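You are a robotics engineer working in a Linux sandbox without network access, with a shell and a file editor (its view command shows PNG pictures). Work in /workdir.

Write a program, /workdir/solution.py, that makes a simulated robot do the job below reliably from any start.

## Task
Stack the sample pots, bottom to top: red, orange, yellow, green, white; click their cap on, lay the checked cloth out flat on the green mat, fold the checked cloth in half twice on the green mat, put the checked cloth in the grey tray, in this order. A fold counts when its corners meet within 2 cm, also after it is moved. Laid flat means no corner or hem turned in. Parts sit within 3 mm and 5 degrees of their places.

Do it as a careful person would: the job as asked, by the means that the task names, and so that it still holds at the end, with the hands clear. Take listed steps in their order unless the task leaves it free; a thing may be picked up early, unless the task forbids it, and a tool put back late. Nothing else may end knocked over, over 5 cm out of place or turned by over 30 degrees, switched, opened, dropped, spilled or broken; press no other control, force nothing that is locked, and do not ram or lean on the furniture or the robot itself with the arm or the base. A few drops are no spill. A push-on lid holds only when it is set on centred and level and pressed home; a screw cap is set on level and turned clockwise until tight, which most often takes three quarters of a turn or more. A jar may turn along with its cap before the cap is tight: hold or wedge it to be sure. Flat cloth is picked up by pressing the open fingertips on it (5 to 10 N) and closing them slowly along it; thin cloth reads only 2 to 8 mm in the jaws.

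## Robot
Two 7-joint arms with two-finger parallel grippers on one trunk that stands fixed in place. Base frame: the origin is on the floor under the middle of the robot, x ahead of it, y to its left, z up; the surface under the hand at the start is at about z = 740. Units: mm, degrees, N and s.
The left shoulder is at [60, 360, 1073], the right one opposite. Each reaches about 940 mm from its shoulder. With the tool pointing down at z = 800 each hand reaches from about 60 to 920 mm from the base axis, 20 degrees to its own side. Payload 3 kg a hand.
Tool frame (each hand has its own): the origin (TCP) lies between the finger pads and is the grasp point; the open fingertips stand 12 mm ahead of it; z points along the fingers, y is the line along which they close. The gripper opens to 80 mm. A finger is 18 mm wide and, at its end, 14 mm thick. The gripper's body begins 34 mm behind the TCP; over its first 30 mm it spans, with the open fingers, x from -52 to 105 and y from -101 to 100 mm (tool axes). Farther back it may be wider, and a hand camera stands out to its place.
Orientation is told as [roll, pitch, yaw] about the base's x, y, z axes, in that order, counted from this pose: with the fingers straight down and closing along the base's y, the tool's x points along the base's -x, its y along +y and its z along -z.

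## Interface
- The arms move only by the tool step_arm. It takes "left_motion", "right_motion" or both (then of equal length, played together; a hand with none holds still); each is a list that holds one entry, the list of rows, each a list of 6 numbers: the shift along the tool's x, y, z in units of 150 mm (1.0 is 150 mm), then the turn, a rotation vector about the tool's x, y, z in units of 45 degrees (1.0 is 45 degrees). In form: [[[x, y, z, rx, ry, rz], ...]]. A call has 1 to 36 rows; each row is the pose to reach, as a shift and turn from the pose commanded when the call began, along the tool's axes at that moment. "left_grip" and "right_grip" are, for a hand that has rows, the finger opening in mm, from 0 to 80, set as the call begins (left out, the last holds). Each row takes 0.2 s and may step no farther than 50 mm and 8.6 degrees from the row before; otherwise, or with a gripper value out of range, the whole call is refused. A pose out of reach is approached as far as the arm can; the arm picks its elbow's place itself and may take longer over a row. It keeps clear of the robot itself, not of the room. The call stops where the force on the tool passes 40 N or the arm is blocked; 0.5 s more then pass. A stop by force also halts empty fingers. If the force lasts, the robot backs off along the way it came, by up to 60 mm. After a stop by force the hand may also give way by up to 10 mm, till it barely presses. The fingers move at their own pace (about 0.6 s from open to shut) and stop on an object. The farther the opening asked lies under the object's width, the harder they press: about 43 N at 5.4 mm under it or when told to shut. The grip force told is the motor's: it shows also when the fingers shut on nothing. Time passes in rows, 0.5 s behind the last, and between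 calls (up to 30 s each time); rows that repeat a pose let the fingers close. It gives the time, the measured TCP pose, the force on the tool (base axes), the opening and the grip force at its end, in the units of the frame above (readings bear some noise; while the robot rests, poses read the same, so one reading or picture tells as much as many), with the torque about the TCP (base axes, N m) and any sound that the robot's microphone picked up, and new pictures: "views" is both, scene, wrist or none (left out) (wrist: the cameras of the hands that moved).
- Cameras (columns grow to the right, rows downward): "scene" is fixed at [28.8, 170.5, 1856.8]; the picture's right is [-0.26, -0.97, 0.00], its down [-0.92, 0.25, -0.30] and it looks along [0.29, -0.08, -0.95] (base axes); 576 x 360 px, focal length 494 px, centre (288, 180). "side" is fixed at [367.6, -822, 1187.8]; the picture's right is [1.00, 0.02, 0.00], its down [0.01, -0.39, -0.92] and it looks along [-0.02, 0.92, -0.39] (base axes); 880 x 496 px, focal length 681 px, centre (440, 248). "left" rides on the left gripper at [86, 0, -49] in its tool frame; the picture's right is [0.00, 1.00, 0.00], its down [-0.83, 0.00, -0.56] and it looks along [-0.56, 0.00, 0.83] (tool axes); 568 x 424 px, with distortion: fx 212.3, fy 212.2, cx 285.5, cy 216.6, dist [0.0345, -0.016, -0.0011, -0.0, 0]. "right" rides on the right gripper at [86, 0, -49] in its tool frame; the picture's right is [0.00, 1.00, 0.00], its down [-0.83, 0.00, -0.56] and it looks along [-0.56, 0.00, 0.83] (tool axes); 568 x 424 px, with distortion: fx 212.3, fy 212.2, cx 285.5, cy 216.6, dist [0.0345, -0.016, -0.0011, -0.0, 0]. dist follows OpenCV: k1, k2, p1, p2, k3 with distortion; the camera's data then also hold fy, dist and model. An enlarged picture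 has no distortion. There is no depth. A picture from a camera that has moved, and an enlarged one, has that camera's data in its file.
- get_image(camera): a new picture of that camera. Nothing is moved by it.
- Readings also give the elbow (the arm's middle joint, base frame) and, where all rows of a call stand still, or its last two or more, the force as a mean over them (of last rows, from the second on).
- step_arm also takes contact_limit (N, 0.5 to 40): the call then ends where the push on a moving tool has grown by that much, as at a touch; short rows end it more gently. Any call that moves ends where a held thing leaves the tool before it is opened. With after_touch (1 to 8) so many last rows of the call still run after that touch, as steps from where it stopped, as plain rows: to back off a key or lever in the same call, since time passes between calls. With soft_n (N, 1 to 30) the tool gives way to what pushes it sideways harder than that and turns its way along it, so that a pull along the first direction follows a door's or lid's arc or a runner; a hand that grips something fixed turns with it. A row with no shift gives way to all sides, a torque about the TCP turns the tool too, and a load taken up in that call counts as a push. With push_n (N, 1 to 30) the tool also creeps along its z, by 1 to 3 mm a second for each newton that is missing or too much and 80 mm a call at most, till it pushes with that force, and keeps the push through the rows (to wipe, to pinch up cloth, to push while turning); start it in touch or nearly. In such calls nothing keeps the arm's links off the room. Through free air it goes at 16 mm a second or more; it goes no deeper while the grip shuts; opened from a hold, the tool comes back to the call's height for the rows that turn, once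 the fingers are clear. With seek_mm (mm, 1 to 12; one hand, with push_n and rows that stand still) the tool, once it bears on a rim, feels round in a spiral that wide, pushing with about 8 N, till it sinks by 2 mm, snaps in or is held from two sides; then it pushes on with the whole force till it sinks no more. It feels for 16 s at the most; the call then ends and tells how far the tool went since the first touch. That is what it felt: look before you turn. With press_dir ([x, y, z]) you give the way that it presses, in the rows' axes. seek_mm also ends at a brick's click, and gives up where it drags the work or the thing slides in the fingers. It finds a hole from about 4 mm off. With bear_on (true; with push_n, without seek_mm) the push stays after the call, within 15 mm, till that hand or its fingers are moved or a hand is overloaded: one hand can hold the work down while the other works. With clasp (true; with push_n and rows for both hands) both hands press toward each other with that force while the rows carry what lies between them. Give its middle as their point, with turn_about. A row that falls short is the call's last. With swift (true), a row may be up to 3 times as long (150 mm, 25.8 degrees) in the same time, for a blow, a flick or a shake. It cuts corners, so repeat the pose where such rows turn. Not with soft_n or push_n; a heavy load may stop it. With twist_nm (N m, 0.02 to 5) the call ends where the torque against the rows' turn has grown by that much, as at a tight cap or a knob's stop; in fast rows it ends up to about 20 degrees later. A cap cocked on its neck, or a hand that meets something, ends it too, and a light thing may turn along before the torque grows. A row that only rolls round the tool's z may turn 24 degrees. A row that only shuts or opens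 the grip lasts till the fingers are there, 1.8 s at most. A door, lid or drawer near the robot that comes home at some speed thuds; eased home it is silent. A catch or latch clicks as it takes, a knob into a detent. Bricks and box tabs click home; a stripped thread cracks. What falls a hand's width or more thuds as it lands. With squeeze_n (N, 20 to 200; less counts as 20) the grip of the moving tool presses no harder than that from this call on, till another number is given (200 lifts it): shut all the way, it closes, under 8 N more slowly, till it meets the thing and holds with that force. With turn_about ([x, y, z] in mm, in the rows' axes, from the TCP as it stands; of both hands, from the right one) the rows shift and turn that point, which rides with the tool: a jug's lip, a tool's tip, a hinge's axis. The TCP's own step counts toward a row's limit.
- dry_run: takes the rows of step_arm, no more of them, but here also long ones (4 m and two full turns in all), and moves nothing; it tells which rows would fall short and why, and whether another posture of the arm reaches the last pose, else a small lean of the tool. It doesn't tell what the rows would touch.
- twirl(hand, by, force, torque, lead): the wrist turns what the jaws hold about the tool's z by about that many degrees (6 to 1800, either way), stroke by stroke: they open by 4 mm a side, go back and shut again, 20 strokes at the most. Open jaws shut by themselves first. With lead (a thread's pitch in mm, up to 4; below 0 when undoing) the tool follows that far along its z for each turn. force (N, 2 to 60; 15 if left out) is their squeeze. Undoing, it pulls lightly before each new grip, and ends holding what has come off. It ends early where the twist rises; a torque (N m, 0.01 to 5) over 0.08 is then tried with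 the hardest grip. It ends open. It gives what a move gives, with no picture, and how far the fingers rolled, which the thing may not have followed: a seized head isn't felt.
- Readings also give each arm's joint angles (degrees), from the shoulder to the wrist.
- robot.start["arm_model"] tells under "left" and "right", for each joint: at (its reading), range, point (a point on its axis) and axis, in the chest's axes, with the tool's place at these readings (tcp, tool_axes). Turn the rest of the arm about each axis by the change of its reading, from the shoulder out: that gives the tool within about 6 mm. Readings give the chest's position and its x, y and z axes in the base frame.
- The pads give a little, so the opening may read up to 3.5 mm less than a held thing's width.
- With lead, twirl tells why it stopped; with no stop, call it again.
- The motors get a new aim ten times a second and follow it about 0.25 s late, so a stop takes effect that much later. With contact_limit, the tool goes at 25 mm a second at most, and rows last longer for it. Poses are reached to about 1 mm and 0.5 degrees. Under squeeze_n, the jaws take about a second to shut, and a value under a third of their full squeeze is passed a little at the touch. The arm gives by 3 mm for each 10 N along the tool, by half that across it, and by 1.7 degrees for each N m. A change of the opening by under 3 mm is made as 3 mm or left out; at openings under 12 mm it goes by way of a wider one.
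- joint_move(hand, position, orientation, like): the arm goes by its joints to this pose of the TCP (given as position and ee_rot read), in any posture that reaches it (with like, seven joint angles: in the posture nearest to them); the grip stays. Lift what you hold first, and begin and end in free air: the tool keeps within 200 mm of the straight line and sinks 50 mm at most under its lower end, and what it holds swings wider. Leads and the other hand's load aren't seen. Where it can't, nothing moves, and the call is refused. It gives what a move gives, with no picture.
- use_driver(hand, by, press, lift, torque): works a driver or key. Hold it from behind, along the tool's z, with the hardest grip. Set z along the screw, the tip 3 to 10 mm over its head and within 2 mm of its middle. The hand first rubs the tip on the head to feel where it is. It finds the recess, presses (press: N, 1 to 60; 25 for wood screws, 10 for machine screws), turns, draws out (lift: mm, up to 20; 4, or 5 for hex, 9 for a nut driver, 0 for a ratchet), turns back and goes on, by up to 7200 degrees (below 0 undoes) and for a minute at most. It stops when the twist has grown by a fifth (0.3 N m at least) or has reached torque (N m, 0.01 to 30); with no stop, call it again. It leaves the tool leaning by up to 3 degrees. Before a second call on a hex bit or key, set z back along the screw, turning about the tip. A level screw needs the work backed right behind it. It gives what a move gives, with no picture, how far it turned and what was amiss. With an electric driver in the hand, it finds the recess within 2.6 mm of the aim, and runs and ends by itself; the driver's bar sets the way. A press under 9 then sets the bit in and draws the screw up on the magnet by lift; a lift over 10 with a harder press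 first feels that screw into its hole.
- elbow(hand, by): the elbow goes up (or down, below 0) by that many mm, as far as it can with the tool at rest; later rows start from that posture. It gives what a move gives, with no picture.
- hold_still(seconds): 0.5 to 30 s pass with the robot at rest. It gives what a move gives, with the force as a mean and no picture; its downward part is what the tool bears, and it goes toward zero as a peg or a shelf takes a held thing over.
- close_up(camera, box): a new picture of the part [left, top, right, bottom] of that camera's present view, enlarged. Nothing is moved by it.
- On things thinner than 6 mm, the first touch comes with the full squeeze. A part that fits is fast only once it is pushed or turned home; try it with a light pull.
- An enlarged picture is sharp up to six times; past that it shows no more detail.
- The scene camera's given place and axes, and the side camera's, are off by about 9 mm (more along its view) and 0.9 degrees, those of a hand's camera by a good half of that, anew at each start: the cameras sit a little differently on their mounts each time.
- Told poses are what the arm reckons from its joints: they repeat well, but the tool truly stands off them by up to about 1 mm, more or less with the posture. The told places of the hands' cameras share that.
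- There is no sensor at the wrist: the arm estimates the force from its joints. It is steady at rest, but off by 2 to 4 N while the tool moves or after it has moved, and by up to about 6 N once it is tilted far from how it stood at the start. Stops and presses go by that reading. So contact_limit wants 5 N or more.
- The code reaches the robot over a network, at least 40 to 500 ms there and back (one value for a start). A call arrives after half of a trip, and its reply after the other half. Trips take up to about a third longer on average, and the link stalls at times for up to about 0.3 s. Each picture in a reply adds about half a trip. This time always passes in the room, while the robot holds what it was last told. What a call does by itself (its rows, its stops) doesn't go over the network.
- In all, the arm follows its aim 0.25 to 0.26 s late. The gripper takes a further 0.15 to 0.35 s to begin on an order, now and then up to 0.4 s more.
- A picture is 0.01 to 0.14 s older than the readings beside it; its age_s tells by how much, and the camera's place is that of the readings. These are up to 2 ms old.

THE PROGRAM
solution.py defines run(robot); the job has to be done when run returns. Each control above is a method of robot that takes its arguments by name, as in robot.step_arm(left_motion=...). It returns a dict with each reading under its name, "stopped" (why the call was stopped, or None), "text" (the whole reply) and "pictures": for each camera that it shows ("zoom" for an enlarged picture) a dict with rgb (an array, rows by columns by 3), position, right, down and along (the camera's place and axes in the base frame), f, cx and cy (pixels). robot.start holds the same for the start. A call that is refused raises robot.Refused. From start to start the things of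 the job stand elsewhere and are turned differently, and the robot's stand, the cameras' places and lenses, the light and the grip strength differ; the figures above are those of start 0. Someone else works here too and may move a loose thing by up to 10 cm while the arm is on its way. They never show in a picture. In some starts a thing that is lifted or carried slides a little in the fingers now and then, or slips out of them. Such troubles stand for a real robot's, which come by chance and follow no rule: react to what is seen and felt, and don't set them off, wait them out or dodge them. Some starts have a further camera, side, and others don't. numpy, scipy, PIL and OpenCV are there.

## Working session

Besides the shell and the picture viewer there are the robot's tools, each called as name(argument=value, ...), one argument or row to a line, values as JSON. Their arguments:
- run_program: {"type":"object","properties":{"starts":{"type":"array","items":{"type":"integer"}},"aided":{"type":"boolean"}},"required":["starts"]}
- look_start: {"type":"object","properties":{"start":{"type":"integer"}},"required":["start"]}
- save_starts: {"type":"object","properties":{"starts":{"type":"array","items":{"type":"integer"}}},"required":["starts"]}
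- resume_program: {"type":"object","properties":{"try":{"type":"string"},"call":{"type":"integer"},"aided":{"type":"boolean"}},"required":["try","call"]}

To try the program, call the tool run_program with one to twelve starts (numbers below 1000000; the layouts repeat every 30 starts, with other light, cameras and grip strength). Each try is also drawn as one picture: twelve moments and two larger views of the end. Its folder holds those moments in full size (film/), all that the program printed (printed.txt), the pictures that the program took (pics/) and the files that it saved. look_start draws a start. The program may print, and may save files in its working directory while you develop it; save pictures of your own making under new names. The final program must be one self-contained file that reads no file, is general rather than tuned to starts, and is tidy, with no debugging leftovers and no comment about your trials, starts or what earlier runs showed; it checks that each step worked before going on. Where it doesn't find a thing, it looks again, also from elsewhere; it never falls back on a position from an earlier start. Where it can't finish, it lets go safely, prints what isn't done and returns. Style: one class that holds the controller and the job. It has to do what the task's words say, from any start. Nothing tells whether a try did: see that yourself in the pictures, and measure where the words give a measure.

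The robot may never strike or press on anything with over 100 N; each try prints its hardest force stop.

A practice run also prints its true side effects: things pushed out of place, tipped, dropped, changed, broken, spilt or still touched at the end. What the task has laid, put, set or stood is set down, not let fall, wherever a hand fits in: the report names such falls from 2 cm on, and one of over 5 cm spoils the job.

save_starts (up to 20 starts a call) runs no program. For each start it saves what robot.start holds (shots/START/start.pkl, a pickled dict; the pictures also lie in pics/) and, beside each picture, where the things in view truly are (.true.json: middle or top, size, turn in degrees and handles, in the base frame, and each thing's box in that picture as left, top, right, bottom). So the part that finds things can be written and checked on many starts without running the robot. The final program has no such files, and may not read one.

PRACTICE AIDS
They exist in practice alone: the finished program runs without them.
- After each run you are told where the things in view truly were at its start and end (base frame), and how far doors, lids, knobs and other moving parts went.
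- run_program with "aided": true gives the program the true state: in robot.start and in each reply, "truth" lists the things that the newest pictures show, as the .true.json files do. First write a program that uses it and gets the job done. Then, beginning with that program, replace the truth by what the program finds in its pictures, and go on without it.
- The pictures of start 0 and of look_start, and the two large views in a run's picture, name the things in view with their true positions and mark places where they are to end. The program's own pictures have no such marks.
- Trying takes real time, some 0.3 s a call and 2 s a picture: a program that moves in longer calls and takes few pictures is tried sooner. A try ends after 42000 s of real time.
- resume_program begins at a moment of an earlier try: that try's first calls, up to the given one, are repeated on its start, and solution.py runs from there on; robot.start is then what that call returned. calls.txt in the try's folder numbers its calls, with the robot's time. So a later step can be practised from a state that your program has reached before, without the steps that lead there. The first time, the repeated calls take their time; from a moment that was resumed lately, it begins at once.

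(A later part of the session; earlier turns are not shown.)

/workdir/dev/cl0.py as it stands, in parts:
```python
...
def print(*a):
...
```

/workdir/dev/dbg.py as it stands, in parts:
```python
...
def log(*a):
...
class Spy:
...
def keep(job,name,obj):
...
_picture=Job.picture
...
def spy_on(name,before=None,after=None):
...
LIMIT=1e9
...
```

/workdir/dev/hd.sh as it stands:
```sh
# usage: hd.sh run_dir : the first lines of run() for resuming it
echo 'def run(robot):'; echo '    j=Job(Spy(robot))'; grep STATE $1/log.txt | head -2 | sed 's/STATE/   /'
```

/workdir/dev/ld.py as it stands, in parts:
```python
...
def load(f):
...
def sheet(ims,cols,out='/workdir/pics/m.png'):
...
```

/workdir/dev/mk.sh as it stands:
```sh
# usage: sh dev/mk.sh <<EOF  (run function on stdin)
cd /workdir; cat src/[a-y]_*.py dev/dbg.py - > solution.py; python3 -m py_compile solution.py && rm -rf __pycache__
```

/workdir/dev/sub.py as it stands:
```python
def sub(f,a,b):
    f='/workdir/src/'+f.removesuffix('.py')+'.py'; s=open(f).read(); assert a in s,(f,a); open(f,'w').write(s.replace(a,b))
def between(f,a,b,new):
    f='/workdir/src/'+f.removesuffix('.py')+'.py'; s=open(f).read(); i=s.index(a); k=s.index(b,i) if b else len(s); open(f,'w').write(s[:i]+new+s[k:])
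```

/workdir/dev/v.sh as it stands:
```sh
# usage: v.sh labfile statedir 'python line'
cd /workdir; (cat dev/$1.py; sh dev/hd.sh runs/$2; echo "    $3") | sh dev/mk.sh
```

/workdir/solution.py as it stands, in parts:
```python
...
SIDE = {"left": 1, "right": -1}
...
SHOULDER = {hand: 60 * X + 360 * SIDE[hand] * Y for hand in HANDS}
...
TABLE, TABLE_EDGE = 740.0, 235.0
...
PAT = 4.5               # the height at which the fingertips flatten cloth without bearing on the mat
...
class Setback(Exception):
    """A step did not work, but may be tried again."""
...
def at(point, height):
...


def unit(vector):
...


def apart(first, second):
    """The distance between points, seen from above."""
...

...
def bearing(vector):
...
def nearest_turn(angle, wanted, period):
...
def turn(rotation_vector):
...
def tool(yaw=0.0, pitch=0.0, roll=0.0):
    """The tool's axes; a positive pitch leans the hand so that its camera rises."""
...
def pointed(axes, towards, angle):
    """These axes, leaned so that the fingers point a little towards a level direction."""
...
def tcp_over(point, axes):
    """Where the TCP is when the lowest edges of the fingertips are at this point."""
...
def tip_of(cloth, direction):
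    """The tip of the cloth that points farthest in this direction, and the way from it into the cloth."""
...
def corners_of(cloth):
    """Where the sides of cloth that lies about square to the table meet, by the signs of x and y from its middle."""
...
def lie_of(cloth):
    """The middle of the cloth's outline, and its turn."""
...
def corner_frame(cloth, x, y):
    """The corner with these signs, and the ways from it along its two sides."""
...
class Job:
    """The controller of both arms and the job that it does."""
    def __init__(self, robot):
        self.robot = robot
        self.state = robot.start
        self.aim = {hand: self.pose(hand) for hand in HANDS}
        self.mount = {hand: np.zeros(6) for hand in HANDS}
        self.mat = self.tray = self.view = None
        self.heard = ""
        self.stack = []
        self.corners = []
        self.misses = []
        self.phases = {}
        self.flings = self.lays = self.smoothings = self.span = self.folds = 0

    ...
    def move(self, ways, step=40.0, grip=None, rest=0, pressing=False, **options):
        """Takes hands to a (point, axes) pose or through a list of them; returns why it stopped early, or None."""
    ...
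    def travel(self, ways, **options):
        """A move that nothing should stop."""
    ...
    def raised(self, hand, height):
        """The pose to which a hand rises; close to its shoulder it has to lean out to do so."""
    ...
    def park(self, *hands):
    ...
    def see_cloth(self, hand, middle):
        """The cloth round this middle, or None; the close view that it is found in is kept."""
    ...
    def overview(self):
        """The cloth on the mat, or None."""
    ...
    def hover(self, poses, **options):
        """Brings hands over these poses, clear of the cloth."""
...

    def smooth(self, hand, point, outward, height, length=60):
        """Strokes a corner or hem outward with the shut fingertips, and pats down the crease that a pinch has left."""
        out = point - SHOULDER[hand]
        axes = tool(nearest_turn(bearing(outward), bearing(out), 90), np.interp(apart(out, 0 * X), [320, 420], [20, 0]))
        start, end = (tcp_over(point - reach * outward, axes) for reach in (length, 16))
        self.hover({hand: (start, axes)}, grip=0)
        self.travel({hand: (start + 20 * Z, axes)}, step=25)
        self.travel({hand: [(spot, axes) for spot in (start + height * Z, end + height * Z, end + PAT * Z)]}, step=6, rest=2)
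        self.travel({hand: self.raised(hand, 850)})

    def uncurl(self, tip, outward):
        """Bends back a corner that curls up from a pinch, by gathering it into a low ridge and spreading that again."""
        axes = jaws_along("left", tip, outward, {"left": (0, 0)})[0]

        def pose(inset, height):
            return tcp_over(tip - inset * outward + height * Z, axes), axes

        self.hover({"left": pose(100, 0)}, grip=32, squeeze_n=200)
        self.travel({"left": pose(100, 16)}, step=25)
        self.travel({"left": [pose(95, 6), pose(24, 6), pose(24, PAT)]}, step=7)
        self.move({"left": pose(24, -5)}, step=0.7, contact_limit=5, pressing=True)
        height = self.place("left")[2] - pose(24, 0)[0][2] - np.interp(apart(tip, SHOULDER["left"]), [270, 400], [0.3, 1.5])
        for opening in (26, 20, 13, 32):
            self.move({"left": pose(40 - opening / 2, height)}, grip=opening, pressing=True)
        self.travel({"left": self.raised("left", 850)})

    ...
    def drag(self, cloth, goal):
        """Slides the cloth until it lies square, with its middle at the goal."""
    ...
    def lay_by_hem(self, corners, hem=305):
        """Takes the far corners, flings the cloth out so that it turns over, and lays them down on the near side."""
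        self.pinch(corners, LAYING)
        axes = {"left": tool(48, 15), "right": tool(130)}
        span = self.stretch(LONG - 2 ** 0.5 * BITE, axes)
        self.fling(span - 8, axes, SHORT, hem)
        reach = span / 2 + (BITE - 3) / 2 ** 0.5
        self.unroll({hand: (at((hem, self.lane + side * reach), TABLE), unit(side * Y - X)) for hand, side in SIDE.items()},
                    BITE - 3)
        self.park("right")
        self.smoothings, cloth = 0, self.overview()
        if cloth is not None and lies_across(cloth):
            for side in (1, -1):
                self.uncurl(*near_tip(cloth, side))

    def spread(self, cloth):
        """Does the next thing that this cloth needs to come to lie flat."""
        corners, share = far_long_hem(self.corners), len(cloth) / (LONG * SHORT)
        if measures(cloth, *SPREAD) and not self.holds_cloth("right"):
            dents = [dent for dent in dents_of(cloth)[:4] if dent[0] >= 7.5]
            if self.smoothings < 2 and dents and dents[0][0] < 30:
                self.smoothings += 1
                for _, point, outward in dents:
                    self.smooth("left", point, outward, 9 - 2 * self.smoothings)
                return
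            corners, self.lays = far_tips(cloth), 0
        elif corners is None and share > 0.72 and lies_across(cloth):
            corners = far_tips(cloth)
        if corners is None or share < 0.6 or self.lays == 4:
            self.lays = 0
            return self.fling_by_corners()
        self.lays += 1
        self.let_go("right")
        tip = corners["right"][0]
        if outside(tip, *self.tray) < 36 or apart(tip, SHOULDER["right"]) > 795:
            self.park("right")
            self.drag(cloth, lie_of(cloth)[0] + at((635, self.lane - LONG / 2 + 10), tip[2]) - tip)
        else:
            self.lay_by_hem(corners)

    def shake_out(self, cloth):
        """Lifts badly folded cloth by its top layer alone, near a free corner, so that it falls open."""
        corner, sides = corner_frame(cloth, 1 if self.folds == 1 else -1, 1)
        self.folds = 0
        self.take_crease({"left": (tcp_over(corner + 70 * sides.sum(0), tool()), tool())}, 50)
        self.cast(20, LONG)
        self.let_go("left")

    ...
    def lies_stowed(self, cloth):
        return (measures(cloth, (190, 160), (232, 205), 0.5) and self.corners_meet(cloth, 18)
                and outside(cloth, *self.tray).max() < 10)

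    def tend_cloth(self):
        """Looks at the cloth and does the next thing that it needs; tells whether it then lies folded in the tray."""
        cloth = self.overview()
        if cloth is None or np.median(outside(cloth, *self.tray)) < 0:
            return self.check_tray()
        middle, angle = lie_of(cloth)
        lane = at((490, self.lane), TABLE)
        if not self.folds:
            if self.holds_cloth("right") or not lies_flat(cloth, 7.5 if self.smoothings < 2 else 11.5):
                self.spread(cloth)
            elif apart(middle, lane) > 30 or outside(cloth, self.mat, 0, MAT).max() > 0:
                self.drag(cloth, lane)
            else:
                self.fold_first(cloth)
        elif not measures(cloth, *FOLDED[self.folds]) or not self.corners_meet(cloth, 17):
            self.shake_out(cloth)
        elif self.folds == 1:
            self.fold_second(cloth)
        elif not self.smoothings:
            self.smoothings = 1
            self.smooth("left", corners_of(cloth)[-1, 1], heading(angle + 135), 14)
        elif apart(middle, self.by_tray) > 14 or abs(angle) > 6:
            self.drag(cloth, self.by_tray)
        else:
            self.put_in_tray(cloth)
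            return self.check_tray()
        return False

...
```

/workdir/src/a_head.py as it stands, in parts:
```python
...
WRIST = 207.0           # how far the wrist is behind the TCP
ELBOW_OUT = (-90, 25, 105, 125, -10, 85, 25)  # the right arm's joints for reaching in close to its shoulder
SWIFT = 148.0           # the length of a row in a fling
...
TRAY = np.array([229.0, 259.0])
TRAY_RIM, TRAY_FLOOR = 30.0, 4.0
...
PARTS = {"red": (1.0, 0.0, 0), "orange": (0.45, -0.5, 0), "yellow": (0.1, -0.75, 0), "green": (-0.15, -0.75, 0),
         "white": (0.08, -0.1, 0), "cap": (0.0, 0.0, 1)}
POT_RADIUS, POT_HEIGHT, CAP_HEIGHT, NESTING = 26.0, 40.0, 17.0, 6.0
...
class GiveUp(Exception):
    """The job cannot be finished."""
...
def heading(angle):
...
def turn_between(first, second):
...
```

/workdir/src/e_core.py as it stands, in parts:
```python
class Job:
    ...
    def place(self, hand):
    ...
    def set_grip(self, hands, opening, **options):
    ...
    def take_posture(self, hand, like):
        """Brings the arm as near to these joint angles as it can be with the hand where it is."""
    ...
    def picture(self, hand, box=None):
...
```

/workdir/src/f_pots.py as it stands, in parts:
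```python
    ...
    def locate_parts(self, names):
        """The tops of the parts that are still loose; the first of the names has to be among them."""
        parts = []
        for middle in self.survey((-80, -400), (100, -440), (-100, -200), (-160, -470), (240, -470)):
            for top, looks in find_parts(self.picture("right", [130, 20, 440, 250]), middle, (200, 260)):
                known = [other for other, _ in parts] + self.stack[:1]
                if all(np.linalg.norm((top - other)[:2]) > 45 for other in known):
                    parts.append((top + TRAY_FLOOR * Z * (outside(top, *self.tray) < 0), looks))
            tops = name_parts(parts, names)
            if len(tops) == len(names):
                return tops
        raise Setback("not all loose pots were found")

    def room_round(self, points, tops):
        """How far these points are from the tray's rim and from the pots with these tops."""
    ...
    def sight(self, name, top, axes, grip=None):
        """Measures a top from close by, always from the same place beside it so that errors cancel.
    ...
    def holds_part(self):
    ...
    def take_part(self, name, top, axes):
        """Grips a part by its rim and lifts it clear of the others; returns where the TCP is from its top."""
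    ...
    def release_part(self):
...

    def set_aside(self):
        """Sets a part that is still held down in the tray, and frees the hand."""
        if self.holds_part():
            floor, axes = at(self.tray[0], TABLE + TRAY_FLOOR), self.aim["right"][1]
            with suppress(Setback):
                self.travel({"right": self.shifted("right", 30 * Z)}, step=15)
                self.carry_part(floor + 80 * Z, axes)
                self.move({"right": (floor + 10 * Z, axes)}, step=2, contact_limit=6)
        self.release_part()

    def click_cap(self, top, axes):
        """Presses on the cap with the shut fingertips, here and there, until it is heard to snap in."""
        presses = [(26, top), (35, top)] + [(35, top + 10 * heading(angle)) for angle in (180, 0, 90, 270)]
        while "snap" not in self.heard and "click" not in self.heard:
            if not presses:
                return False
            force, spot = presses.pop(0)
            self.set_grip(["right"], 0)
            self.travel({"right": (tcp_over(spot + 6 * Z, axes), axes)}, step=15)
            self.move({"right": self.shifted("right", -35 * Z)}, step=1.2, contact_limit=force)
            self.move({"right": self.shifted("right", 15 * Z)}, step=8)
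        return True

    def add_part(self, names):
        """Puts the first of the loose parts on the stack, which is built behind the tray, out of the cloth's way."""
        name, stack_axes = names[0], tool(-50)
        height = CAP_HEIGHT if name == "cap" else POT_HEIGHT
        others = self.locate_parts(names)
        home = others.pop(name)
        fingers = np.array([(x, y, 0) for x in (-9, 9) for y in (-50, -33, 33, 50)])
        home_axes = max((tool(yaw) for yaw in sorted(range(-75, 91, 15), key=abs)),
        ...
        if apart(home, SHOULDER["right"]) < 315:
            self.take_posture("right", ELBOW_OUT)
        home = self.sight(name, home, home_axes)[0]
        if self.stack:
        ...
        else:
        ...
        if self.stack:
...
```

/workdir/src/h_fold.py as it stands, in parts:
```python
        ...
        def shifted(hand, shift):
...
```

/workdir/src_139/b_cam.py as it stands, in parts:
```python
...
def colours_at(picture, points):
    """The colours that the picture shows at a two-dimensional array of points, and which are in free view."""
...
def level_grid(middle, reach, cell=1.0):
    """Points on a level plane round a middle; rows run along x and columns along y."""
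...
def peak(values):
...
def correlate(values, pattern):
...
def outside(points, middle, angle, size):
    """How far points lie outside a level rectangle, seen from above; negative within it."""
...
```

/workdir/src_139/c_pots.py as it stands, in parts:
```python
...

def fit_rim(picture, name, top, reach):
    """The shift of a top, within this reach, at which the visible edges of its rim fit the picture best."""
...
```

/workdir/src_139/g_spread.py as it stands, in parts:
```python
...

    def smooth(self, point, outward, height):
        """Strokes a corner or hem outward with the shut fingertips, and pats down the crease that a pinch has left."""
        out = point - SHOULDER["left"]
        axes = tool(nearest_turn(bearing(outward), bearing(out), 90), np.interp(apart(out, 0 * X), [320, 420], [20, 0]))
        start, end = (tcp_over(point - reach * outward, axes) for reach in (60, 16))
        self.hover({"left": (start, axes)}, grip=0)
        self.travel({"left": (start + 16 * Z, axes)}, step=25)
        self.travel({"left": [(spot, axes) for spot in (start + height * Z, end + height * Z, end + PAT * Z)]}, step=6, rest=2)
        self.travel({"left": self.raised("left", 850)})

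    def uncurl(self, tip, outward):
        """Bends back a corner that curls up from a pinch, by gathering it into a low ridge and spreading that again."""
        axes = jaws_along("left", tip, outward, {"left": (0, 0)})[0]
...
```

```bash
cd /workdir; python3 - <<'E'
exec(open('/workdir/dev/ld.py').read())
ims=[]
for d,n in (('062_start128',29),('064_start137',100),('064_start138',79)):
    fs=sorted(f for f in glob.glob(f'runs/{d}/*locate_parts.pkl') if int(f.split('/')[-1][:3])>n)
    for f in fs[:2]+fs[-1:]:
        pic,tr,mat,_=pickle.load(open(f,'rb')); ims.append(cv2.resize(pic['rgb'],(460,342),interpolation=cv2.INTER_AREA))
    for k,t in tr.items():
        if 'pot' in k or 'tray' in k: print(d,{a:b for a,b in t.items() if a!='box'})
sheet(ims,3)
E
```

```text
062_start128 {'name': 'red sample pot', 'centre': [509.0, -135.0, 770.0], 'size': [52.0, 52.0, 40.0], 'yaw': -4.0, 'tilt': 90, 'foot_top_z': [737.0, 803.0]}
062_start128 {'name': 'orange sample pot', 'centre': [321.0, -185.0, 760.0], 'size': [52.0, 52.0, 40.0], 'yaw': -80.0, 'tilt': 0, 'foot_top_z': [740.0, 780.0]}
062_start128 {'name': 'yellow sample pot', 'centre': [404.0, -174.0, 760.0], 'size': [52.0, 52.0, 40.0], 'yaw': 61.0, 'tilt': 0, 'foot_top_z': [740.0, 780.0]}
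062_start128 {'name': 'green sample pot', 'centre': [391.0, -78.0, 760.0], 'size': [52.0, 52.0, 40.0], 'yaw': -114.0, 'tilt': 0, 'foot_top_z': [740.0, 780.0]}
062_start128 {'name': 'white sample pot', 'centre': [302.0, 39.0, 760.0], 'size': [52.0, 52.0, 40.0], 'yaw': -103.0, 'tilt': 0, 'foot_top_z': [740.0, 780.0]}
062_start128 {'name': 'black pot cap', 'centre': [299.0, -56.0, 748.0], 'size': [52.0, 52.0, 17.0], 'yaw': -153.0, 'tilt': 0, 'foot_top_z': [740.0, 757.0]}
062_start128 {'name': 'grey tray', 'top': [573.0, -95.0, 744.0], 'size': [246.0, 216.0], 'yaw': -90.0}
062_start128 {'name': 'grey tray', 'centre': [573.0, -95.0, 755.0], 'size': [260.0, 230.0, 30.0], 'yaw': -90.0, 'tilt': 0, 'foot_top_z': [740.0, 770.0]}
064_start137 {'name': 'red sample pot', 'centre': [756.0, -269.0, 760.0], 'size': [52.0, 52.0, 40.0], 'yaw': 5.0, 'tilt': 0, 'foot_top_z': [740.0, 780.0]}
064_start137 {'name': 'orange sample pot', 'centre': [756.0, -269.0, 794.0], 'size': [52.0, 52.0, 40.0], 'yaw': -137.0, 'tilt': 0, 'foot_top_z': [774.0, 814.0]}
064_start137 {'name': 'yellow sample pot', 'centre': [757.0, -270.0, 831.0], 'size': [52.0, 52.0, 40.0], 'yaw': -86.0, 'tilt': 10, 'foot_top_z': [806.0, 856.0]}
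064_start137 {'name': 'green sample pot', 'centre': [579.0, -130.0, 770.0], 'size': [52.0, 52.0, 40.0], 'yaw': 172.0, 'tilt': 90, 'foot_top_z': [739.0, 801.0]}
064_start137 {'name': 'white sample pot', 'centre': [299.0, -64.0, 760.0], 'size': [52.0, 52.0, 40.0], 'yaw': 115.0, 'tilt': 0, 'foot_top_z': [740.0, 780.0]}
064_start137 {'name': 'black pot cap', 'centre': [351.0, -175.0, 748.0], 'size': [52.0, 52.0, 17.0], 'yaw': 33.0, 'tilt': 0, 'foot_top_z': [740.0, 757.0]}
064_start137 {'name': 'grey tray', 'top': [574.0, -195.0, 744.0], 'size': [246.0, 216.0], 'yaw': -90.0}
064_start137 {'name': 'grey tray', 'centre': [574.0, -195.0, 755.0], 'size': [260.0, 230.0, 30.0], 'yaw': -90.0, 'tilt': 0, 'foot_top_z': [740.0, 770.0]}
064_start138 {'name': 'red sample pot', 'centre': [751.0, -215.0, 760.0], 'size': [52.0, 52.0, 40.0], 'yaw': -139.0, 'tilt': 0, 'foot_top_z': [740.0, 780.0]}
064_start138 {'name': 'orange sample pot', 'centre': [751.0, -215.0, 794.0], 'size': [52.0, 52.0, 40.0], 'yaw': 160.0, 'tilt': 0, 'foot_top_z': [774.0, 814.0]}
064_start138 {'name': 'yellow sample pot', 'centre': [751.0, -216.0, 828.0], 'size': [52.0, 52.0, 40.0], 'yaw': 116.0, 'tilt': 0, 'foot_top_z': [808.0, 848.0]}
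064_start138 {'name': 'green sample pot', 'centre': [661.0, -198.0, 770.0], 'size': [52.0, 52.0, 40.0], 'yaw': -87.0, 'tilt': 90, 'foot_top_z': [741.0, 799.0]}
064_start138 {'name': 'white sample pot', 'centre': [307.0, -9.0, 760.0], 'size': [52.0, 52.0, 40.0], 'yaw': -45.0, 'tilt': 0, 'foot_top_z': [740.0, 780.0]}
064_start138 {'name': 'black pot cap', 'centre': [274.0, -120.0, 748.0], 'size': [52.0, 52.0, 17.0], 'yaw': 140.0, 'tilt': 0, 'foot_top_z': [740.0, 757.0]}
064_start138 {'name': 'grey tray', 'top': [573.0, -145.0, 744.0], 'size': [246.0, 216.0], 'yaw': -90.0}
064_start138 {'name': 'grey tray', 'centre': [573.0, -145.0, 755.0], 'size': [260.0, 230.0, 30.0], 'yaw': -90.0, 'tilt': 0, 'foot_top_z': [740.0, 770.0]}
```

View /workdir/pics/m.png

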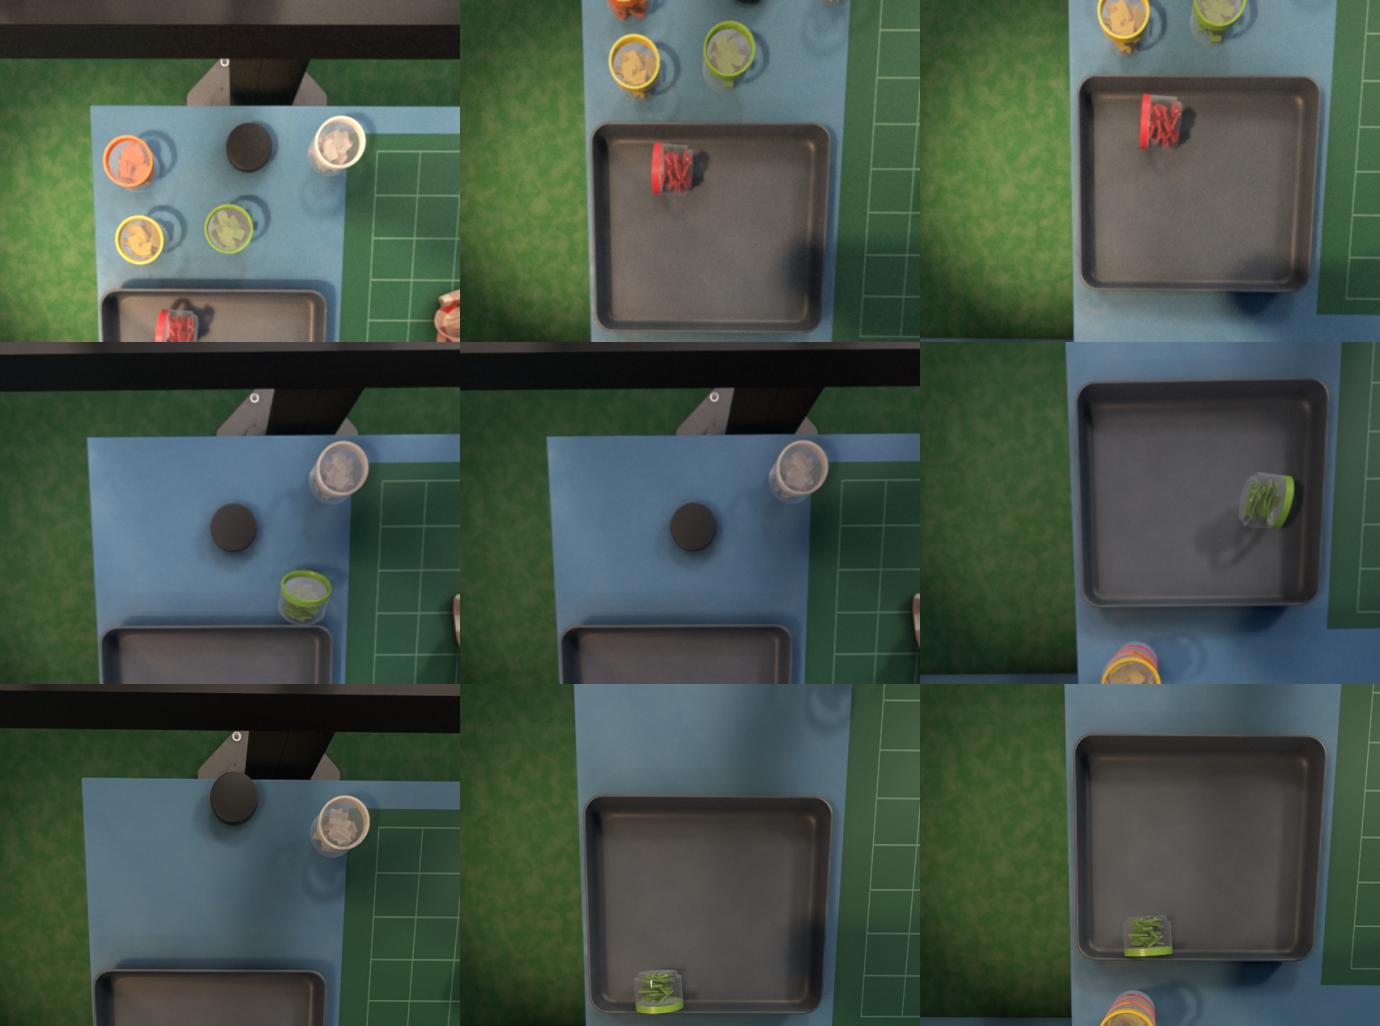

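```bash
cd /workdir; python3 - <<'E'
exec(open('dev/sub.py').read())
sub('h_fold','(190, 160), (232, 205), 0.5)','(190, 160), (236, 205), 0.35)')
sub('g_spread','''    def shake_out(self, cloth):''','''    def flatten_corners(self, cloth):
        """Uncurls the corners that stand up, which seem to reach out farther when seen from the other side."""
        middle, angle = lie_of(cloth)
        self.travel({hand: (middle + [45, 215 * side, 325], pointed(tool(0, 15), -side * Y, 15))
                     for hand, side in SIDE.items()})
        seen = {side: self.see_cloth(hand, self.mat) for hand, side in SIDE.items()}
        self.park("right")
        if any(view is None for view in seen.values()):
            raise Setback("the cloth is not where it was")
        ways = [(turn(angle * Z) @ unit(x * X + y * Y), y) for x, y in corners_of(cloth)]
        curled = [(tip_of(seen[y], way)[0], way) for way, y in ways if (seen[-y] @ way).max() - (seen[y] @ way).max() > 5.5]
        self.inspections = self.inspections - 1 if curled else 0
        for tip, outward in curled:
            self.uncurl(at(tip, TABLE) + 3 * outward, outward)

    def shake_out(self, cloth):''')
sub('g_spread','self.smoothings, cloth = 0, self.overview()','self.smoothings, self.inspections, cloth = 0, 2, self.overview()')
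sub('e_core','self.flings = self.lays = self.smoothings = self.span','self.flings = self.lays = self.smoothings = self.inspections = self.span')
sub('h_fold','''                self.drag(cloth, lane)
''','''                self.drag(cloth, lane)
            elif self.inspections:
                self.flatten_corners(cloth)
''')
between('g_spread','    def smooth(','    def uncurl','''    def smooth(self, point, outward, height):
        """Strokes a corner or hem outward with the shut fingertips, and pats down the crease that a pinch has left."""
        out = point - SHOULDER["left"]
        axes = tool(nearest_turn(bearing(outward), bearing(out), 90), np.interp(apart(out, 0 * X), [320, 420], [20, 0]))
        start, end = (tcp_over(point - reach * outward, axes) for reach in (60, 16))
        self.hover({"left": (start, axes)}, grip=0)
        self.travel({"left": (start + 20 * Z, axes)}, step=25)
        self.travel({"left": [(spot, axes) for spot in (start + height * Z, end + height * Z, end + PAT * Z)]},
                    step=6, rest=2)
        self.travel({"left": self.raised("left", 850)})

''')
sub('g_spread','self.smooth("left", ','self.smooth(')
sub('h_fold','self.smooth("left", ','self.smooth(')
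E
cat >> dev/dbg.py <<'E'
spy_on('flatten_corners',lambda j,*a:log('DO','insp'))
def second_view(j,r):
    if r is None or j.folds!=2: return
    c,s=corner_frame(r,-1,1); out=-unit(s.sum(0))
    j.move({'right':(c+30*out+95*Z,tool(bearing(-out),-8))}); keep(j,'second_view',_picture(j,'right',[205,140,365,290])); j.move({'right':j.raised('right',950)})
E
cat > dev/r_var.py <<'E'
spy_on('cloth_in_tray',after=second_view)
def run(robot):
    global LIMIT; LIMIT=1300
    Job(Spy(robot)).run()
E
cat dev/lab_0.py; sh dev/v.sh lab_0 145_start243 'j.stack=[np.array([753,-317.4,780.])]; j.add_part(list(PARTS)[1:]); log(j.state["right_joint angles"]); j.add_part(list(PARTS)[2:])'; tail -5 solution.py | cut -c1-200; sed -n 36,39p runs/145_start243/calls.txt | cut -c1-100
```

```text
def run(robot):
    j=Job(Spy(robot))
    j.mat=np.array([498.32, 192.81, 740.0]); j.mount={h:np.array(v) for h,v in {'left': [4.412, -3.0, 0.956, 0.697, 0.015, -0.353], 'right': [-2.004, -1.307, -7.695, -0.119, -0.072, 0.2]}.items()}
    j.tray=(np.array([574.3, -245.2, 770.0]),0,TRAY)
    j.stack=[np.array([753,-317.4,780.])]; j.add_part(list(PARTS)[1:]); log(j.state["right_joint angles"]); j.add_part(list(PARTS)[2:])
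36 57.2 s step_arm
37 57.2 s close_up
38 60.0 s step_arm
39 60.1 s close_up
```

resume_program(
  try="145_start243",
  call=37,
  aided=true,
)

```text
start 243: the program crashed; ended at 69 s after 8 calls; force stops 0; side effects: none; picture: runs/148_start243/film.png
truly, at the start (base frame, mm): red sample pot middle [405.0, -154.0, 760.0], turned -146.0 degrees; orange sample pot middle [307.0, -307.0, 760.0], turned 158.0 degrees; yellow sample pot middle [388.0, -306.0, 760.0], turned -86.0 degrees; green sample pot middle [391.0, -233.0, 760.0], turned -90.0 degrees; white sample pot middle [314.0, -147.0, 760.0], turned 46.0 degrees; black pot cap middle [312.0, -230.0, 748.0], turned 179.0 degrees; checked cloth middle [459.0, 93.0, 766.0], its own corners [[442.0, 54.0, 741.0], [490.0, -5.0, 743.0], [411.0, 75.0, 766.0], [412.0, 249.0, 741.0]], 16% lying open; green mat top [498.0, 195.0, 740.0], turned -90.0 degrees; grey tray top [573.0, -245.0, 744.0], turned -90.0 degrees; grey tray middle [573.0, -245.0, 755.0], turned -90.0 degrees
truly, at the end (base frame, mm): red sample pot middle [753.0, -318.0, 760.0], turned 134.0 degrees; orange sample pot middle [307.0, -307.0, 760.0], turned 158.0 degrees; yellow sample pot middle [388.0, -306.0, 760.0], turned -86.0 degrees; green sample pot middle [391.0, -233.0, 760.0], turned -90.0 degrees; white sample pot middle [314.0, -147.0, 760.0], turned 46.0 degrees; black pot cap middle [312.0, -230.0, 748.0], turned 179.0 degrees; checked cloth middle [459.0, 93.0, 766.0], its own corners [[442.0, 54.0, 741.0], [490.0, -5.0, 743.0], [411.0, 75.0, 766.0], [412.0, 249.0, 741.0]], 16% lying open; green mat top [498.0, 195.0, 740.0], turned -90.0 degrees; grey tray top [573.0, -245.0, 744.0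], turned -90.0 degrees; grey tray middle [573.0, -245.0, 755.0], turned -90.0 degrees; yellow t-shirt middle [391.0, 645.0, 770.0], its own corners (two of the hem, then the upper outer ends) [[314.0, 666.0, 742.0], [380.0, 616.0, 744.0], [379.0, 559.0, 741.0], [336.0, 734.0, 741.0]], the middle of its top edge [490.0, 620.0, 749.0], 17% lying open
Traceback (most recent call last):
  File "solution.py", line 1514, in run
    j.stack=[np.array([753,-317.4,780.])]; j.add_part(list(PARTS)[1:]); log(j.state["right_joint angles"]); j.add_part(list(PARTS)[2:])
                                           ~~~~~~~~~~^^^^^^^^^^^^^^^^^
  File "solution.py", line 797, in add_part
    hold = self.take_part(name, home, home_axes)
  File "solution.py", line 732, in take_part
    raise Setback(f"the {name} part is not in the jaws")
<run_path>.Setback: the orange part is not in the jaws
```

```bash
cd /workdir; cut -c1-220 runs/148*/log.txt
```

```text
#1 58.2 survey<locate_parts r[ 478.7 -226.6 1039.9] [-0.2 27.8  0. ] F0.8 o79.8 g0 j3=-5 
#3 62.0 take_posture<add_part r[ 479.1 -226.5 1039.9] [-0.4 27.6 -0.3] F0.6 o79.8 g0 j3=92 
#4 64.1 sight<add_part r[ 344.  -341.5  849.6] [  0.2   0.2 -45. ] F1.4 o79.8 g0 j3=122 
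sight orange [-2.5 -0.9  0. ] 0.3
#6 65.5 take_part<add_part r[ 340.2 -338.1  847.3] [  0.1   0.2 -44.9] F1.7 o63.8 g0 j3=117 right hand out of reach, : row 1 (row 1: the arm would meet the robot's body; short by 13.0 mm and 0.0 degrees)
#7 66.5 take_part<add_part r[ 339.7 -337.2  846.2] [  0.1   0.2 -44.9] F1.2 o63.8 g0 j3=116 right hand out of reach, : row 2 (row 2: the arm would meet the robot's body; short by 7.0 mm and 0.0 degrees)
#8 68.6 take_part<add_part r[ 339.7 -337.2  846.2] [  0.1   0.2 -44.9] F1.3 o0.0 g16 j3=116 
SETBACK the orange part is not in the jaws
```

```bash
cd /workdir; cat > dev/lab_p.py <<'E'
def dry(j,way,hand='right'):
    origin,frame=j.aim[hand]
    o=j.robot.dry_run(**{hand+'_motion':[[[*map(float,(p-origin)@frame/150),*map(float,turn_between(frame,a)/45)] for p,a in way]]})
    return o
def go(j):
    top=np.array([307,-307,780.])
    for like in (None,(-42,-23,47,125,16,88,-6),(-60,-35,80,125,30,88,-6)):
        if like: j.take_posture('right',like)
        log(j.state['right_joint angles'],j.state['right_elbow'])
        for yaw in range(-75,91,30):
            a=tool(yaw); o=dry(j,[(top-50*a[:,0]+70*Z,a),(top+45*Z,a),(top-8*Z,a)]); log(yaw,o['text'][:300])
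    log({k:v for k,v in o.items() if k!='truth'})
    a=tool(-45); j.move({'right':[(top-50*a[:,0]+70*Z,a),(top+45*Z,a),(top+18*Z,a)]}); log(j.state['right_joint angles'],j.state['right_elbow'])
E
sh dev/v.sh lab_p 145_start243 'go(j)'
```

```text
(no output)
```

resume_program(
  try="145_start243",
  call=37,
  aided=true,
)

```text
start 243: the program ran to its end; ended at 66 s after 21 calls; force stops 0; side effects: none; picture: runs/149_start243/film.png
truly, at the start (base frame, mm): red sample pot middle [405.0, -154.0, 760.0], turned -146.0 degrees; orange sample pot middle [307.0, -307.0, 760.0], turned 158.0 degrees; yellow sample pot middle [388.0, -306.0, 760.0], turned -86.0 degrees; green sample pot middle [391.0, -233.0, 760.0], turned -90.0 degrees; white sample pot middle [314.0, -147.0, 760.0], turned 46.0 degrees; black pot cap middle [312.0, -230.0, 748.0], turned 179.0 degrees; checked cloth middle [459.0, 93.0, 766.0], its own corners [[442.0, 54.0, 741.0], [490.0, -5.0, 743.0], [411.0, 75.0, 766.0], [412.0, 249.0, 741.0]], 16% lying open; green mat top [498.0, 195.0, 740.0], turned -90.0 degrees; grey tray top [573.0, -245.0, 744.0], turned -90.0 degrees; grey tray middle [573.0, -245.0, 755.0], turned -90.0 degrees
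truly, at the end (base frame, mm): red sample pot middle [753.0, -318.0, 760.0], turned 134.0 degrees; orange sample pot middle [307.0, -307.0, 760.0], turned 158.0 degrees; yellow sample pot middle [388.0, -306.0, 760.0], turned -86.0 degrees; green sample pot middle [391.0, -233.0, 760.0], turned -90.0 degrees; white sample pot middle [314.0, -147.0, 760.0], turned 46.0 degrees; black pot cap middle [312.0, -230.0, 748.0], turned 179.0 degrees; checked cloth middle [459.0, 93.0, 766.0], its own corners [[442.0, 54.0, 741.0], [490.0, -5.0, 743.0], [411.0, 75.0, 766.0], [412.0, 249.0, 741.0]], 16% lying open; green mat top [498.0, 195.0, 740.0], turned -90.0 degrees; grey tray top [573.0, -245.0, 744.0], turned -90.0 degrees; grey tray middle [573.0, -245.0, 755.0], turned -90.0 degrees; yellow t-shirt middle [391.0, 645.0, 770.0], its own corners (two of the hem, then the upper outer ends) [[314.0, 666.0, 742.0], [380.0, 616.0, 744.0], [379.0, 559.0, 741.0], [336.0, 734.0, 741.0]], the middle of its top edge [490.0, 620.0, 749.0], 17% lying open
```

```bash
cd /workdir; cut -c1-320 runs/149*/log.txt
```

```text
[19.9, -0.3, -5.1, 121.4, 6.8, 85.9, 13.1] [138.0, -340.0, 1388.9]
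-75 every row is in reach
-45 every row is in reach
-15 every row is in reach
15 every row is in reach
45 every row is in reach
75 every row is in reach
#7 59.5 take_posture<go r[ 477.1 -225.3 1038.6] [-0.2 27.8 -0.5] F1.2 o79.8 g0 j3=-5 
[19.9, -0.3, -5.2, 121.3, 6.9, 86.0, 13.1] [138.1, -338.9, 1389.2]
-75 every row is in reach
-45 every row is in reach
-15 every row is in reach
15 every row is in reach
45 every row is in reach
75 every row is in reach
#14 63.3 take_posture<go r[ 476.7 -225.2 1038.8] [-0.3 27.9 -0.5] F1.2 o79.8 g0 j3=86 
[-78.8, -24.6, 86.4, 120.0, 24.8, 92.2, -4.4] [116.0, -220.0, 1362.8]
-75 every row is in reach
-45 every row is in reach
-15 every row is in reach
15 every row is in reach
45 every row is in reach
75 every row is in reach
{'stopped': None, 'text': 'every row is in reach', 'every row is in reach': '', 'pictures': {}}
#21 66.1 go<run r[ 307.7 -306.5  797. ] [  0.2  -0.2 -44.9] F0.6 o79.8 g0 j3=102 
[-58.8, -40.2, 102.2, 171.1, 91.9, 39.0, -0.3] [16.1, -131.9, 1303.1]
```

```bash
cd /workdir; cat > dev/lab_p.py <<'E'
def go(j):
  for top,yaws in ((np.array([300,-320,780.]),(-75,-30,0,45,90)),(np.array([275,-250,780.]),(-60,0,60))):
    for like in ((-75,-25,85,120,25,90,0),ELBOW_OUT):
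        for yaw in yaws:
            j.move({'right':[j.raised('right',990),(j.mat+[-20,-420,300],tool(0,28))]}); j.take_posture('right',like)
            a=tool(yaw); j.move({'right':[(top-50*a[:,0]+70*Z,a),(top+45*Z,a),(top+18*Z,a)]}); log('R',top,like[1],yaw,j.place('right')-top,j.state['right_joint angles'],j.state['right_elbow'],j.state['text'].partition('out of reach')[2][35:110].split('\n')[0])
E
sh dev/v.sh lab_p 145_start243 'go(j)'
```

```text
(no output)
```

resume_program(
  try="145_start243",
  call=37,
  aided=true,
)

```text
start 243: the program ran to its end; ended at 185 s after 48 calls; force stops 0; side effects: none; picture: runs/150_start243/film.png
truly, at the start (base frame, mm): red sample pot middle [405.0, -154.0, 760.0], turned -146.0 degrees; orange sample pot middle [307.0, -307.0, 760.0], turned 158.0 degrees; yellow sample pot middle [388.0, -306.0, 760.0], turned -86.0 degrees; green sample pot middle [391.0, -233.0, 760.0], turned -90.0 degrees; white sample pot middle [314.0, -147.0, 760.0], turned 46.0 degrees; black pot cap middle [312.0, -230.0, 748.0], turned 179.0 degrees; checked cloth middle [459.0, 93.0, 766.0], its own corners [[442.0, 54.0, 741.0], [490.0, -5.0, 743.0], [411.0, 75.0, 766.0], [412.0, 249.0, 741.0]], 16% lying open; green mat top [498.0, 195.0, 740.0], turned -90.0 degrees; grey tray top [573.0, -245.0, 744.0], turned -90.0 degrees; grey tray middle [573.0, -245.0, 755.0], turned -90.0 degrees
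truly, at the end (base frame, mm): red sample pot middle [753.0, -318.0, 760.0], turned 134.0 degrees; orange sample pot middle [307.0, -307.0, 760.0], turned 158.0 degrees; yellow sample pot middle [388.0, -306.0, 760.0], turned -86.0 degrees; green sample pot middle [391.0, -233.0, 760.0], turned -90.0 degrees; white sample pot middle [314.0, -147.0, 760.0], turned 46.0 degrees; black pot cap middle [312.0, -230.0, 748.0], turned 179.0 degrees; checked cloth middle [459.0, 93.0, 766.0], its own corners [[442.0, 54.0, 741.0], [490.0, -5.0, 743.0], [411.0, 75.0, 766.0], [412.0, 249.0, 741.0]], 16% lying open; green mat top [498.0, 195.0, 740.0], turned -90.0 degrees; grey tray top [573.0, -245.0, 744.0], turned -90.0 degrees; grey tray middle [573.0, -245.0, 755.0], turned -90.0 degrees; yellow t-shirt middle [391.0, 645.0, 770.0], its own corners (two of the hem, then the upper outer ends) [[314.0, 666.0, 742.0], [380.0, 616.0, 744.0], [379.0, 559.0, 741.0], [336.0, 734.0, 741.0]], the middle of its top edge [490.0, 620.0, 749.0], 17% lying open
```

```bash
cd /workdir; grep ^R runs/150*/log.txt
```

```text
R [ 300. -320.  780.] -25 -75 [ 16.8 -45.4  74.6] [-57.7, -73.6, 88.4, 173.9, 86.3, 74.5, 21.7] [-32.0, -60.1, 1164.1]  row 10 (row 10: joint 4 at its end (1 is at the shoulder); short by 7.0 mm
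R [ 300. -320.  780.] -25 -30 [11.5 -5.9 50.1] [-50.5, -63.0, 93.2, 173.9, 90.3, 62.8, -13.8] [-57.1, -89.0, 1212.1]  row 9 (row 9: joint 4 at its end (1 is at the shoulder); short by 14.0 mm 
R [ 300. -320.  780.] -25 0 [10.6  0.4 48.4] [-49.4, -64.1, 94.1, 173.8, 91.1, 63.7, -42.6] [-64.0, -89.0, 1206.0]  row 9 (row 9: joint 4 at its end (1 is at the shoulder); short by 11.0 mm 
R [ 300. -320.  780.] -25 45 [10.1  9.6 51. ] [-47.4, -56.0, 91.4, 173.7, 86.9, 55.7, -84.7] [-57.1, -109.9, 1247.9]  row 9 (row 9: joint 4 at its end (1 is at the shoulder); short by 15.0 mm 
R [ 300. -320.  780.] -25 90 [ 2.  50.4 69.8] [-36.3, -78.8, 91.4, 173.8, 90.3, 79.0, -120.2] [-140.8, -110.3, 1132.1]  row 13 (row 13: joint 4 at its end (1 is at the shoulder); short by 28.0 m
R [ 300. -320.  780.] 25 -75 [ 17.9 -45.1  74.3] [-57.8, -70.8, 87.7, 173.8, 85.4, 71.7, 22.0] [-29.0, -65.1, 1180.1]  row 10 (row 10: joint 4 at its end (1 is at the shoulder); short by 7.0 mm
R [ 300. -320.  780.] 25 -30 [11.6 -5.7 51.6] [-50.6, -65.1, 93.1, 173.7, 90.0, 65.1, -13.6] [-60.0, -85.0, 1202.1]  row 9 (row 9: joint 4 at its end (1 is at the shoulder); short by 16.0 mm 
R [ 300. -320.  780.] 25 0 [10.8  0.5 48.1] [-49.3, -67.3, 94.9, 173.8, 92.5, 66.9, -42.4] [-70.0, -83.0, 1189.1]  row 9 (row 9: joint 4 at its end (1 is at the shoulder); short by 11.0 mm 
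R [ 300. -320.  780.] 25 45 [ 9.4  9.4 50.6] [-47.0, -63.9, 93.3, 173.8, 90.3, 63.6, -84.9] [-75.0, -95.0, 1207.9]  row 9 (row 9: joint 4 at its end (1 is at the shoulder); short by 15.0 mm 
R [ 300. -320.  780.] 25 90 [ 2.8 51.6 72.1] [-35.7, -61.0, 85.7, 173.7, 81.8, 61.8, -117.1] [-114.1, -134.0, 1232.0]  row 12 (row 12: joint 4 at its end (1 is at the shoulder); short by 4.0 mm
R [ 275. -250.  780.] -25 -60 [ 32.8 -39.8  78.1] [-40.6, -64.4, 84.3, 173.8, 81.2, 66.6, 23.5] [-100.0, -113.8, 1217.1]  row 9 (row 9: joint 4 at its end (1 is at the shoulder); short by 13.0 mm 
R [ 275. -250.  780.] -25 0 [15.6 -0.6 52.4] [-33.1, -55.5, 90.7, 173.7, 86.3, 55.4, -25.5] [-113.0, -148.1, 1251.0]  row 9 (row 9: joint 4 at its end (1 is at the shoulder); short by 16.0 mm 
R [ 275. -250.  780.] -25 60 [ 8.5 12.4 51.7] [-29.6, -64.3, 93.0, 173.8, 90.0, 64.1, -82.7] [-149.1, -147.0, 1206.0]  row 11 (row 11: joint 4 at its end (1 is at the shoulder); short by 16.0 m
R [ 275. -250.  780.] 25 -60 [ 33.3 -39.3  79.8] [-40.2, -61.1, 82.6, 173.7, 78.9, 63.6, 24.3] [-95.0, -122.0, 1235.0]  row 9 (row 9: joint 4 at its end (1 is at the shoulder); short by 14.0 mm 
R [ 275. -250.  780.] 25 0 [44.4  0.7 67.6] [-110.6, 21.3, 117.3, 173.8, -50.2, 24.5, 55.9] [101.1, -459.8, 1381.1]  row 8 (row 8: the arm would meet the robot's body; short by 22.0 mm and 0.
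R [ 275. -250.  780.] 25 60 [29.8 42.4 76.4] [-97.3, 26.3, 113.2, 171.7, -52.8, 31.2, 8.7] [121.0, -480.1, 1371.0]  row 9 (row 9: the arm would meet the robot's body; short by 8.0 mm and 2.0
```

```bash
cd /workdir; python3 - <<'E'
exec(open('dev/sub.py').read())
sub('a_head','ELBOW_OUT = (-90, 25, 105, 125, -10, 85, 25)  #','ELBOW_IN = (-75, -25, 85, 120, 25, 90, 0)   #')
sub('c_pots','def fit_rim(','''def find_toppled(picture, tray):
    """The top of a pot that lies on its side in the tray, told by its bright rim, and the bearing of its foot."""
    grid = level_grid(at(tray[0], TABLE + TRAY_FLOOR + 1.7 * POT_RADIUS), TRAY / 2 + 30)
    light = np.log(colours_at(picture, grid)[0] + 6.0)
    bright = np.clip((light - np.median(light, axis=(0, 1))).max(-1), 0, 0.7) * (outside(grid, *tray) < -3)
    best, clearest = None, 0.2
    for angle in range(0, 360, 4):
        def mean_in(x, y, *size):
            within = outside(level_grid(0 * Z, (42, 42)) @ turn(angle * Z), x * X + y * Y, 0, np.array(size)) < 0
            return correlate(bright, within / within.sum())

        ground = np.max([mean_in(-5, 0, 6, 46), mean_in(4, 33, 7, 10), mean_in(4, -33, 7, 10)], axis=0)
        match = mean_in(4, 0, 7, 48) - ground + 0.3 * (mean_in(22, 0, 20, 36) - ground)
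        if match.max() > clearest:
            best, clearest = (at(grid[peak(match)], TABLE + TRAY_FLOOR + POT_RADIUS), angle), match.max()
    return best


def fit_rim(''')
between('f_pots','    def set_aside','    def click_cap','''    def set_in_tray(self, axes):
        floor = at(self.tray[0], TABLE + TRAY_FLOOR)
        self.travel({"right": (floor + 80 * Z, axes)}, step=30)
        self.move({"right": (floor + 10 * Z, axes)}, step=2, contact_limit=6)
        self.release_part()

    def set_aside(self):
        """Sets a part that is still held down in the tray, and frees the hand."""
        with suppress(Setback):
            if self.holds_part():
                self.travel({"right": self.shifted("right", 30 * Z)}, step=15)
                self.travel({"right": self.shifted("right", at(self.tray[0] - self.place("right"), 0) / 2)}, step=30)
                return self.set_in_tray(self.aim["right"][1])
        self.release_part()

    def stand_up_pot(self):
        """Stands up a pot that has fallen on its side in the tray: once it is tipped past its balance, it rights itself."""
        top = self.tray[0]
        for _ in range(3):
            self.travel({"right": (at(top + 53 * X, TABLE + 260), tool(0, 28))}, grip=66, squeeze_n=50)
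            found = find_toppled(self.picture("right", [170, 85, 400, 265]), self.tray)
            if not found:
                raise Setback("not all loose pots were found")
            top, foot = found
        yaw = nearest_turn(foot, -20, 180)
        before, after = (-18, 42) if heading(yaw) @ heading(foot) > 0 else (30, -25)
        grip, axes = top + 6 * heading(foot) + 2 * Z, tool(yaw, before)
        if self.stack[1:] and outside(self.stack[0], grip - 25 * heading(yaw), yaw, np.array([175, 200])) < POT_RADIUS:
            raise GiveUp("a pot lies too close to the stack")
        off_wall = np.clip((self.tray[0] - grip) @ axes[:, 1], -30, 30) * axes[:, 1]
        self.travel({"right": [(grip + 220 * Z, axes), (grip + 50 * Z, axes)]})
        self.travel({"right": [(grip + shift, axes) for shift in (16 * Z, 16 * Z + off_wall, off_wall)]},
                    step=4, contact_limit=10)
        self.set_grip(["right"], 0, rest=3)
        self.travel({"right": self.shifted("right", 30 * Z)}, step=15)
        self.travel({"right": (at(self.tray[0], self.aim["right"][0][2]), axes)}, step=20)
        self.set_in_tray(tool(yaw, after))

''')
sub('f_pots','''        """The tops of the parts that are still loose; the first of the names has to be among them."""''','''        """The tops of the parts that are still loose, or None if not all of them are found."""''')
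sub('f_pots','''                return tops
        raise Setback("not all loose pots were found")''','''                return tops
        return None''')
between('f_pots','        home = others.pop(name)','        home = self.sight(name, home','''        if others is None:
            return self.stand_up_pot()
        home = others.pop(name)
        fingers = np.array([(x, y, 0) for x in (-9, 9) for y in (-50, -33, 33, 50)])
        home_axes = max((tool(yaw) for yaw in sorted(range(-75, 91, 15), key=abs)),
                        key=lambda axes: min(10, self.room_round(home + fingers @ axes.T, others.values())))
        if apart(home, SHOULDER["right"]) < 300:
            return self.bring_out(name, home, home_axes)
''')
sub('f_pots','    def stand_up_pot','''    def bring_out(self, name, top, axes):
        """Moves a part into the tray that stands so close to the shoulder that only a leaning hand can take it."""
        self.take_posture("right", ELBOW_IN)
        self.take_part(name, top, pointed(axes, axes[:, 0], np.copysign(18, axes[:, 0] @ (SHOULDER["right"] - top))))
        self.set_in_tray(self.aim["right"][1])

    def stand_up_pot''')
E
cat > dev/lab_p.py <<'E'
def go(j,n):
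    for _ in range(n):
        try: j.add_part(list(PARTS)[len(j.stack):])
        except Setback: j.set_aside()
spy_on('stand_up_pot',lambda j:log('DO stand'))
_ft=find_toppled
def find_toppled(*a):
    o=_ft(*a); log('toppled',o); return o
E
python3 - <<'E'
exec(open('/workdir/dev/ld.py').read())
for d,n in (('062_start128',29),('064_start137',200),('064_start138',79),('064_start139',20)):
    fs=sorted(f for f in glob.glob(f'runs/{d}/*locate_parts.pkl') if int(f.split('/')[-1][:3])>n)
    for f in fs[1:2]+fs[-1:]:
        pic,tr,mat,_=pickle.load(open(f,'rb')); t=time.time(); print(d,find_toppled(pic,(mat+[75,-440,30],0,TRAY)),time.time()-t)
E
sh dev/v.sh lab_p 145_start243 'j.stack=[np.array([753,-317.4,780.])]; go(j,7)'
```

```text
062_start128 (array([ 509.68, -155.17,  770.  ]), 88) 1.7428159713745117
062_start128 (array([ 511.68, -155.17,  770.  ]), 88) 1.8228509426116943
064_start137 (array([ 588.23, -182.77,  770.  ]), 216) 1.8167200088500977
064_start137 (array([ 580.23, -107.77,  770.  ]), 260) 1.745746374130249
064_start138 (array([ 681.01, -196.13,  770.  ]), 180) 1.7372188568115234
064_start138 (array([ 681.01, -196.13,  770.  ]), 184) 1.6636042594909668
```

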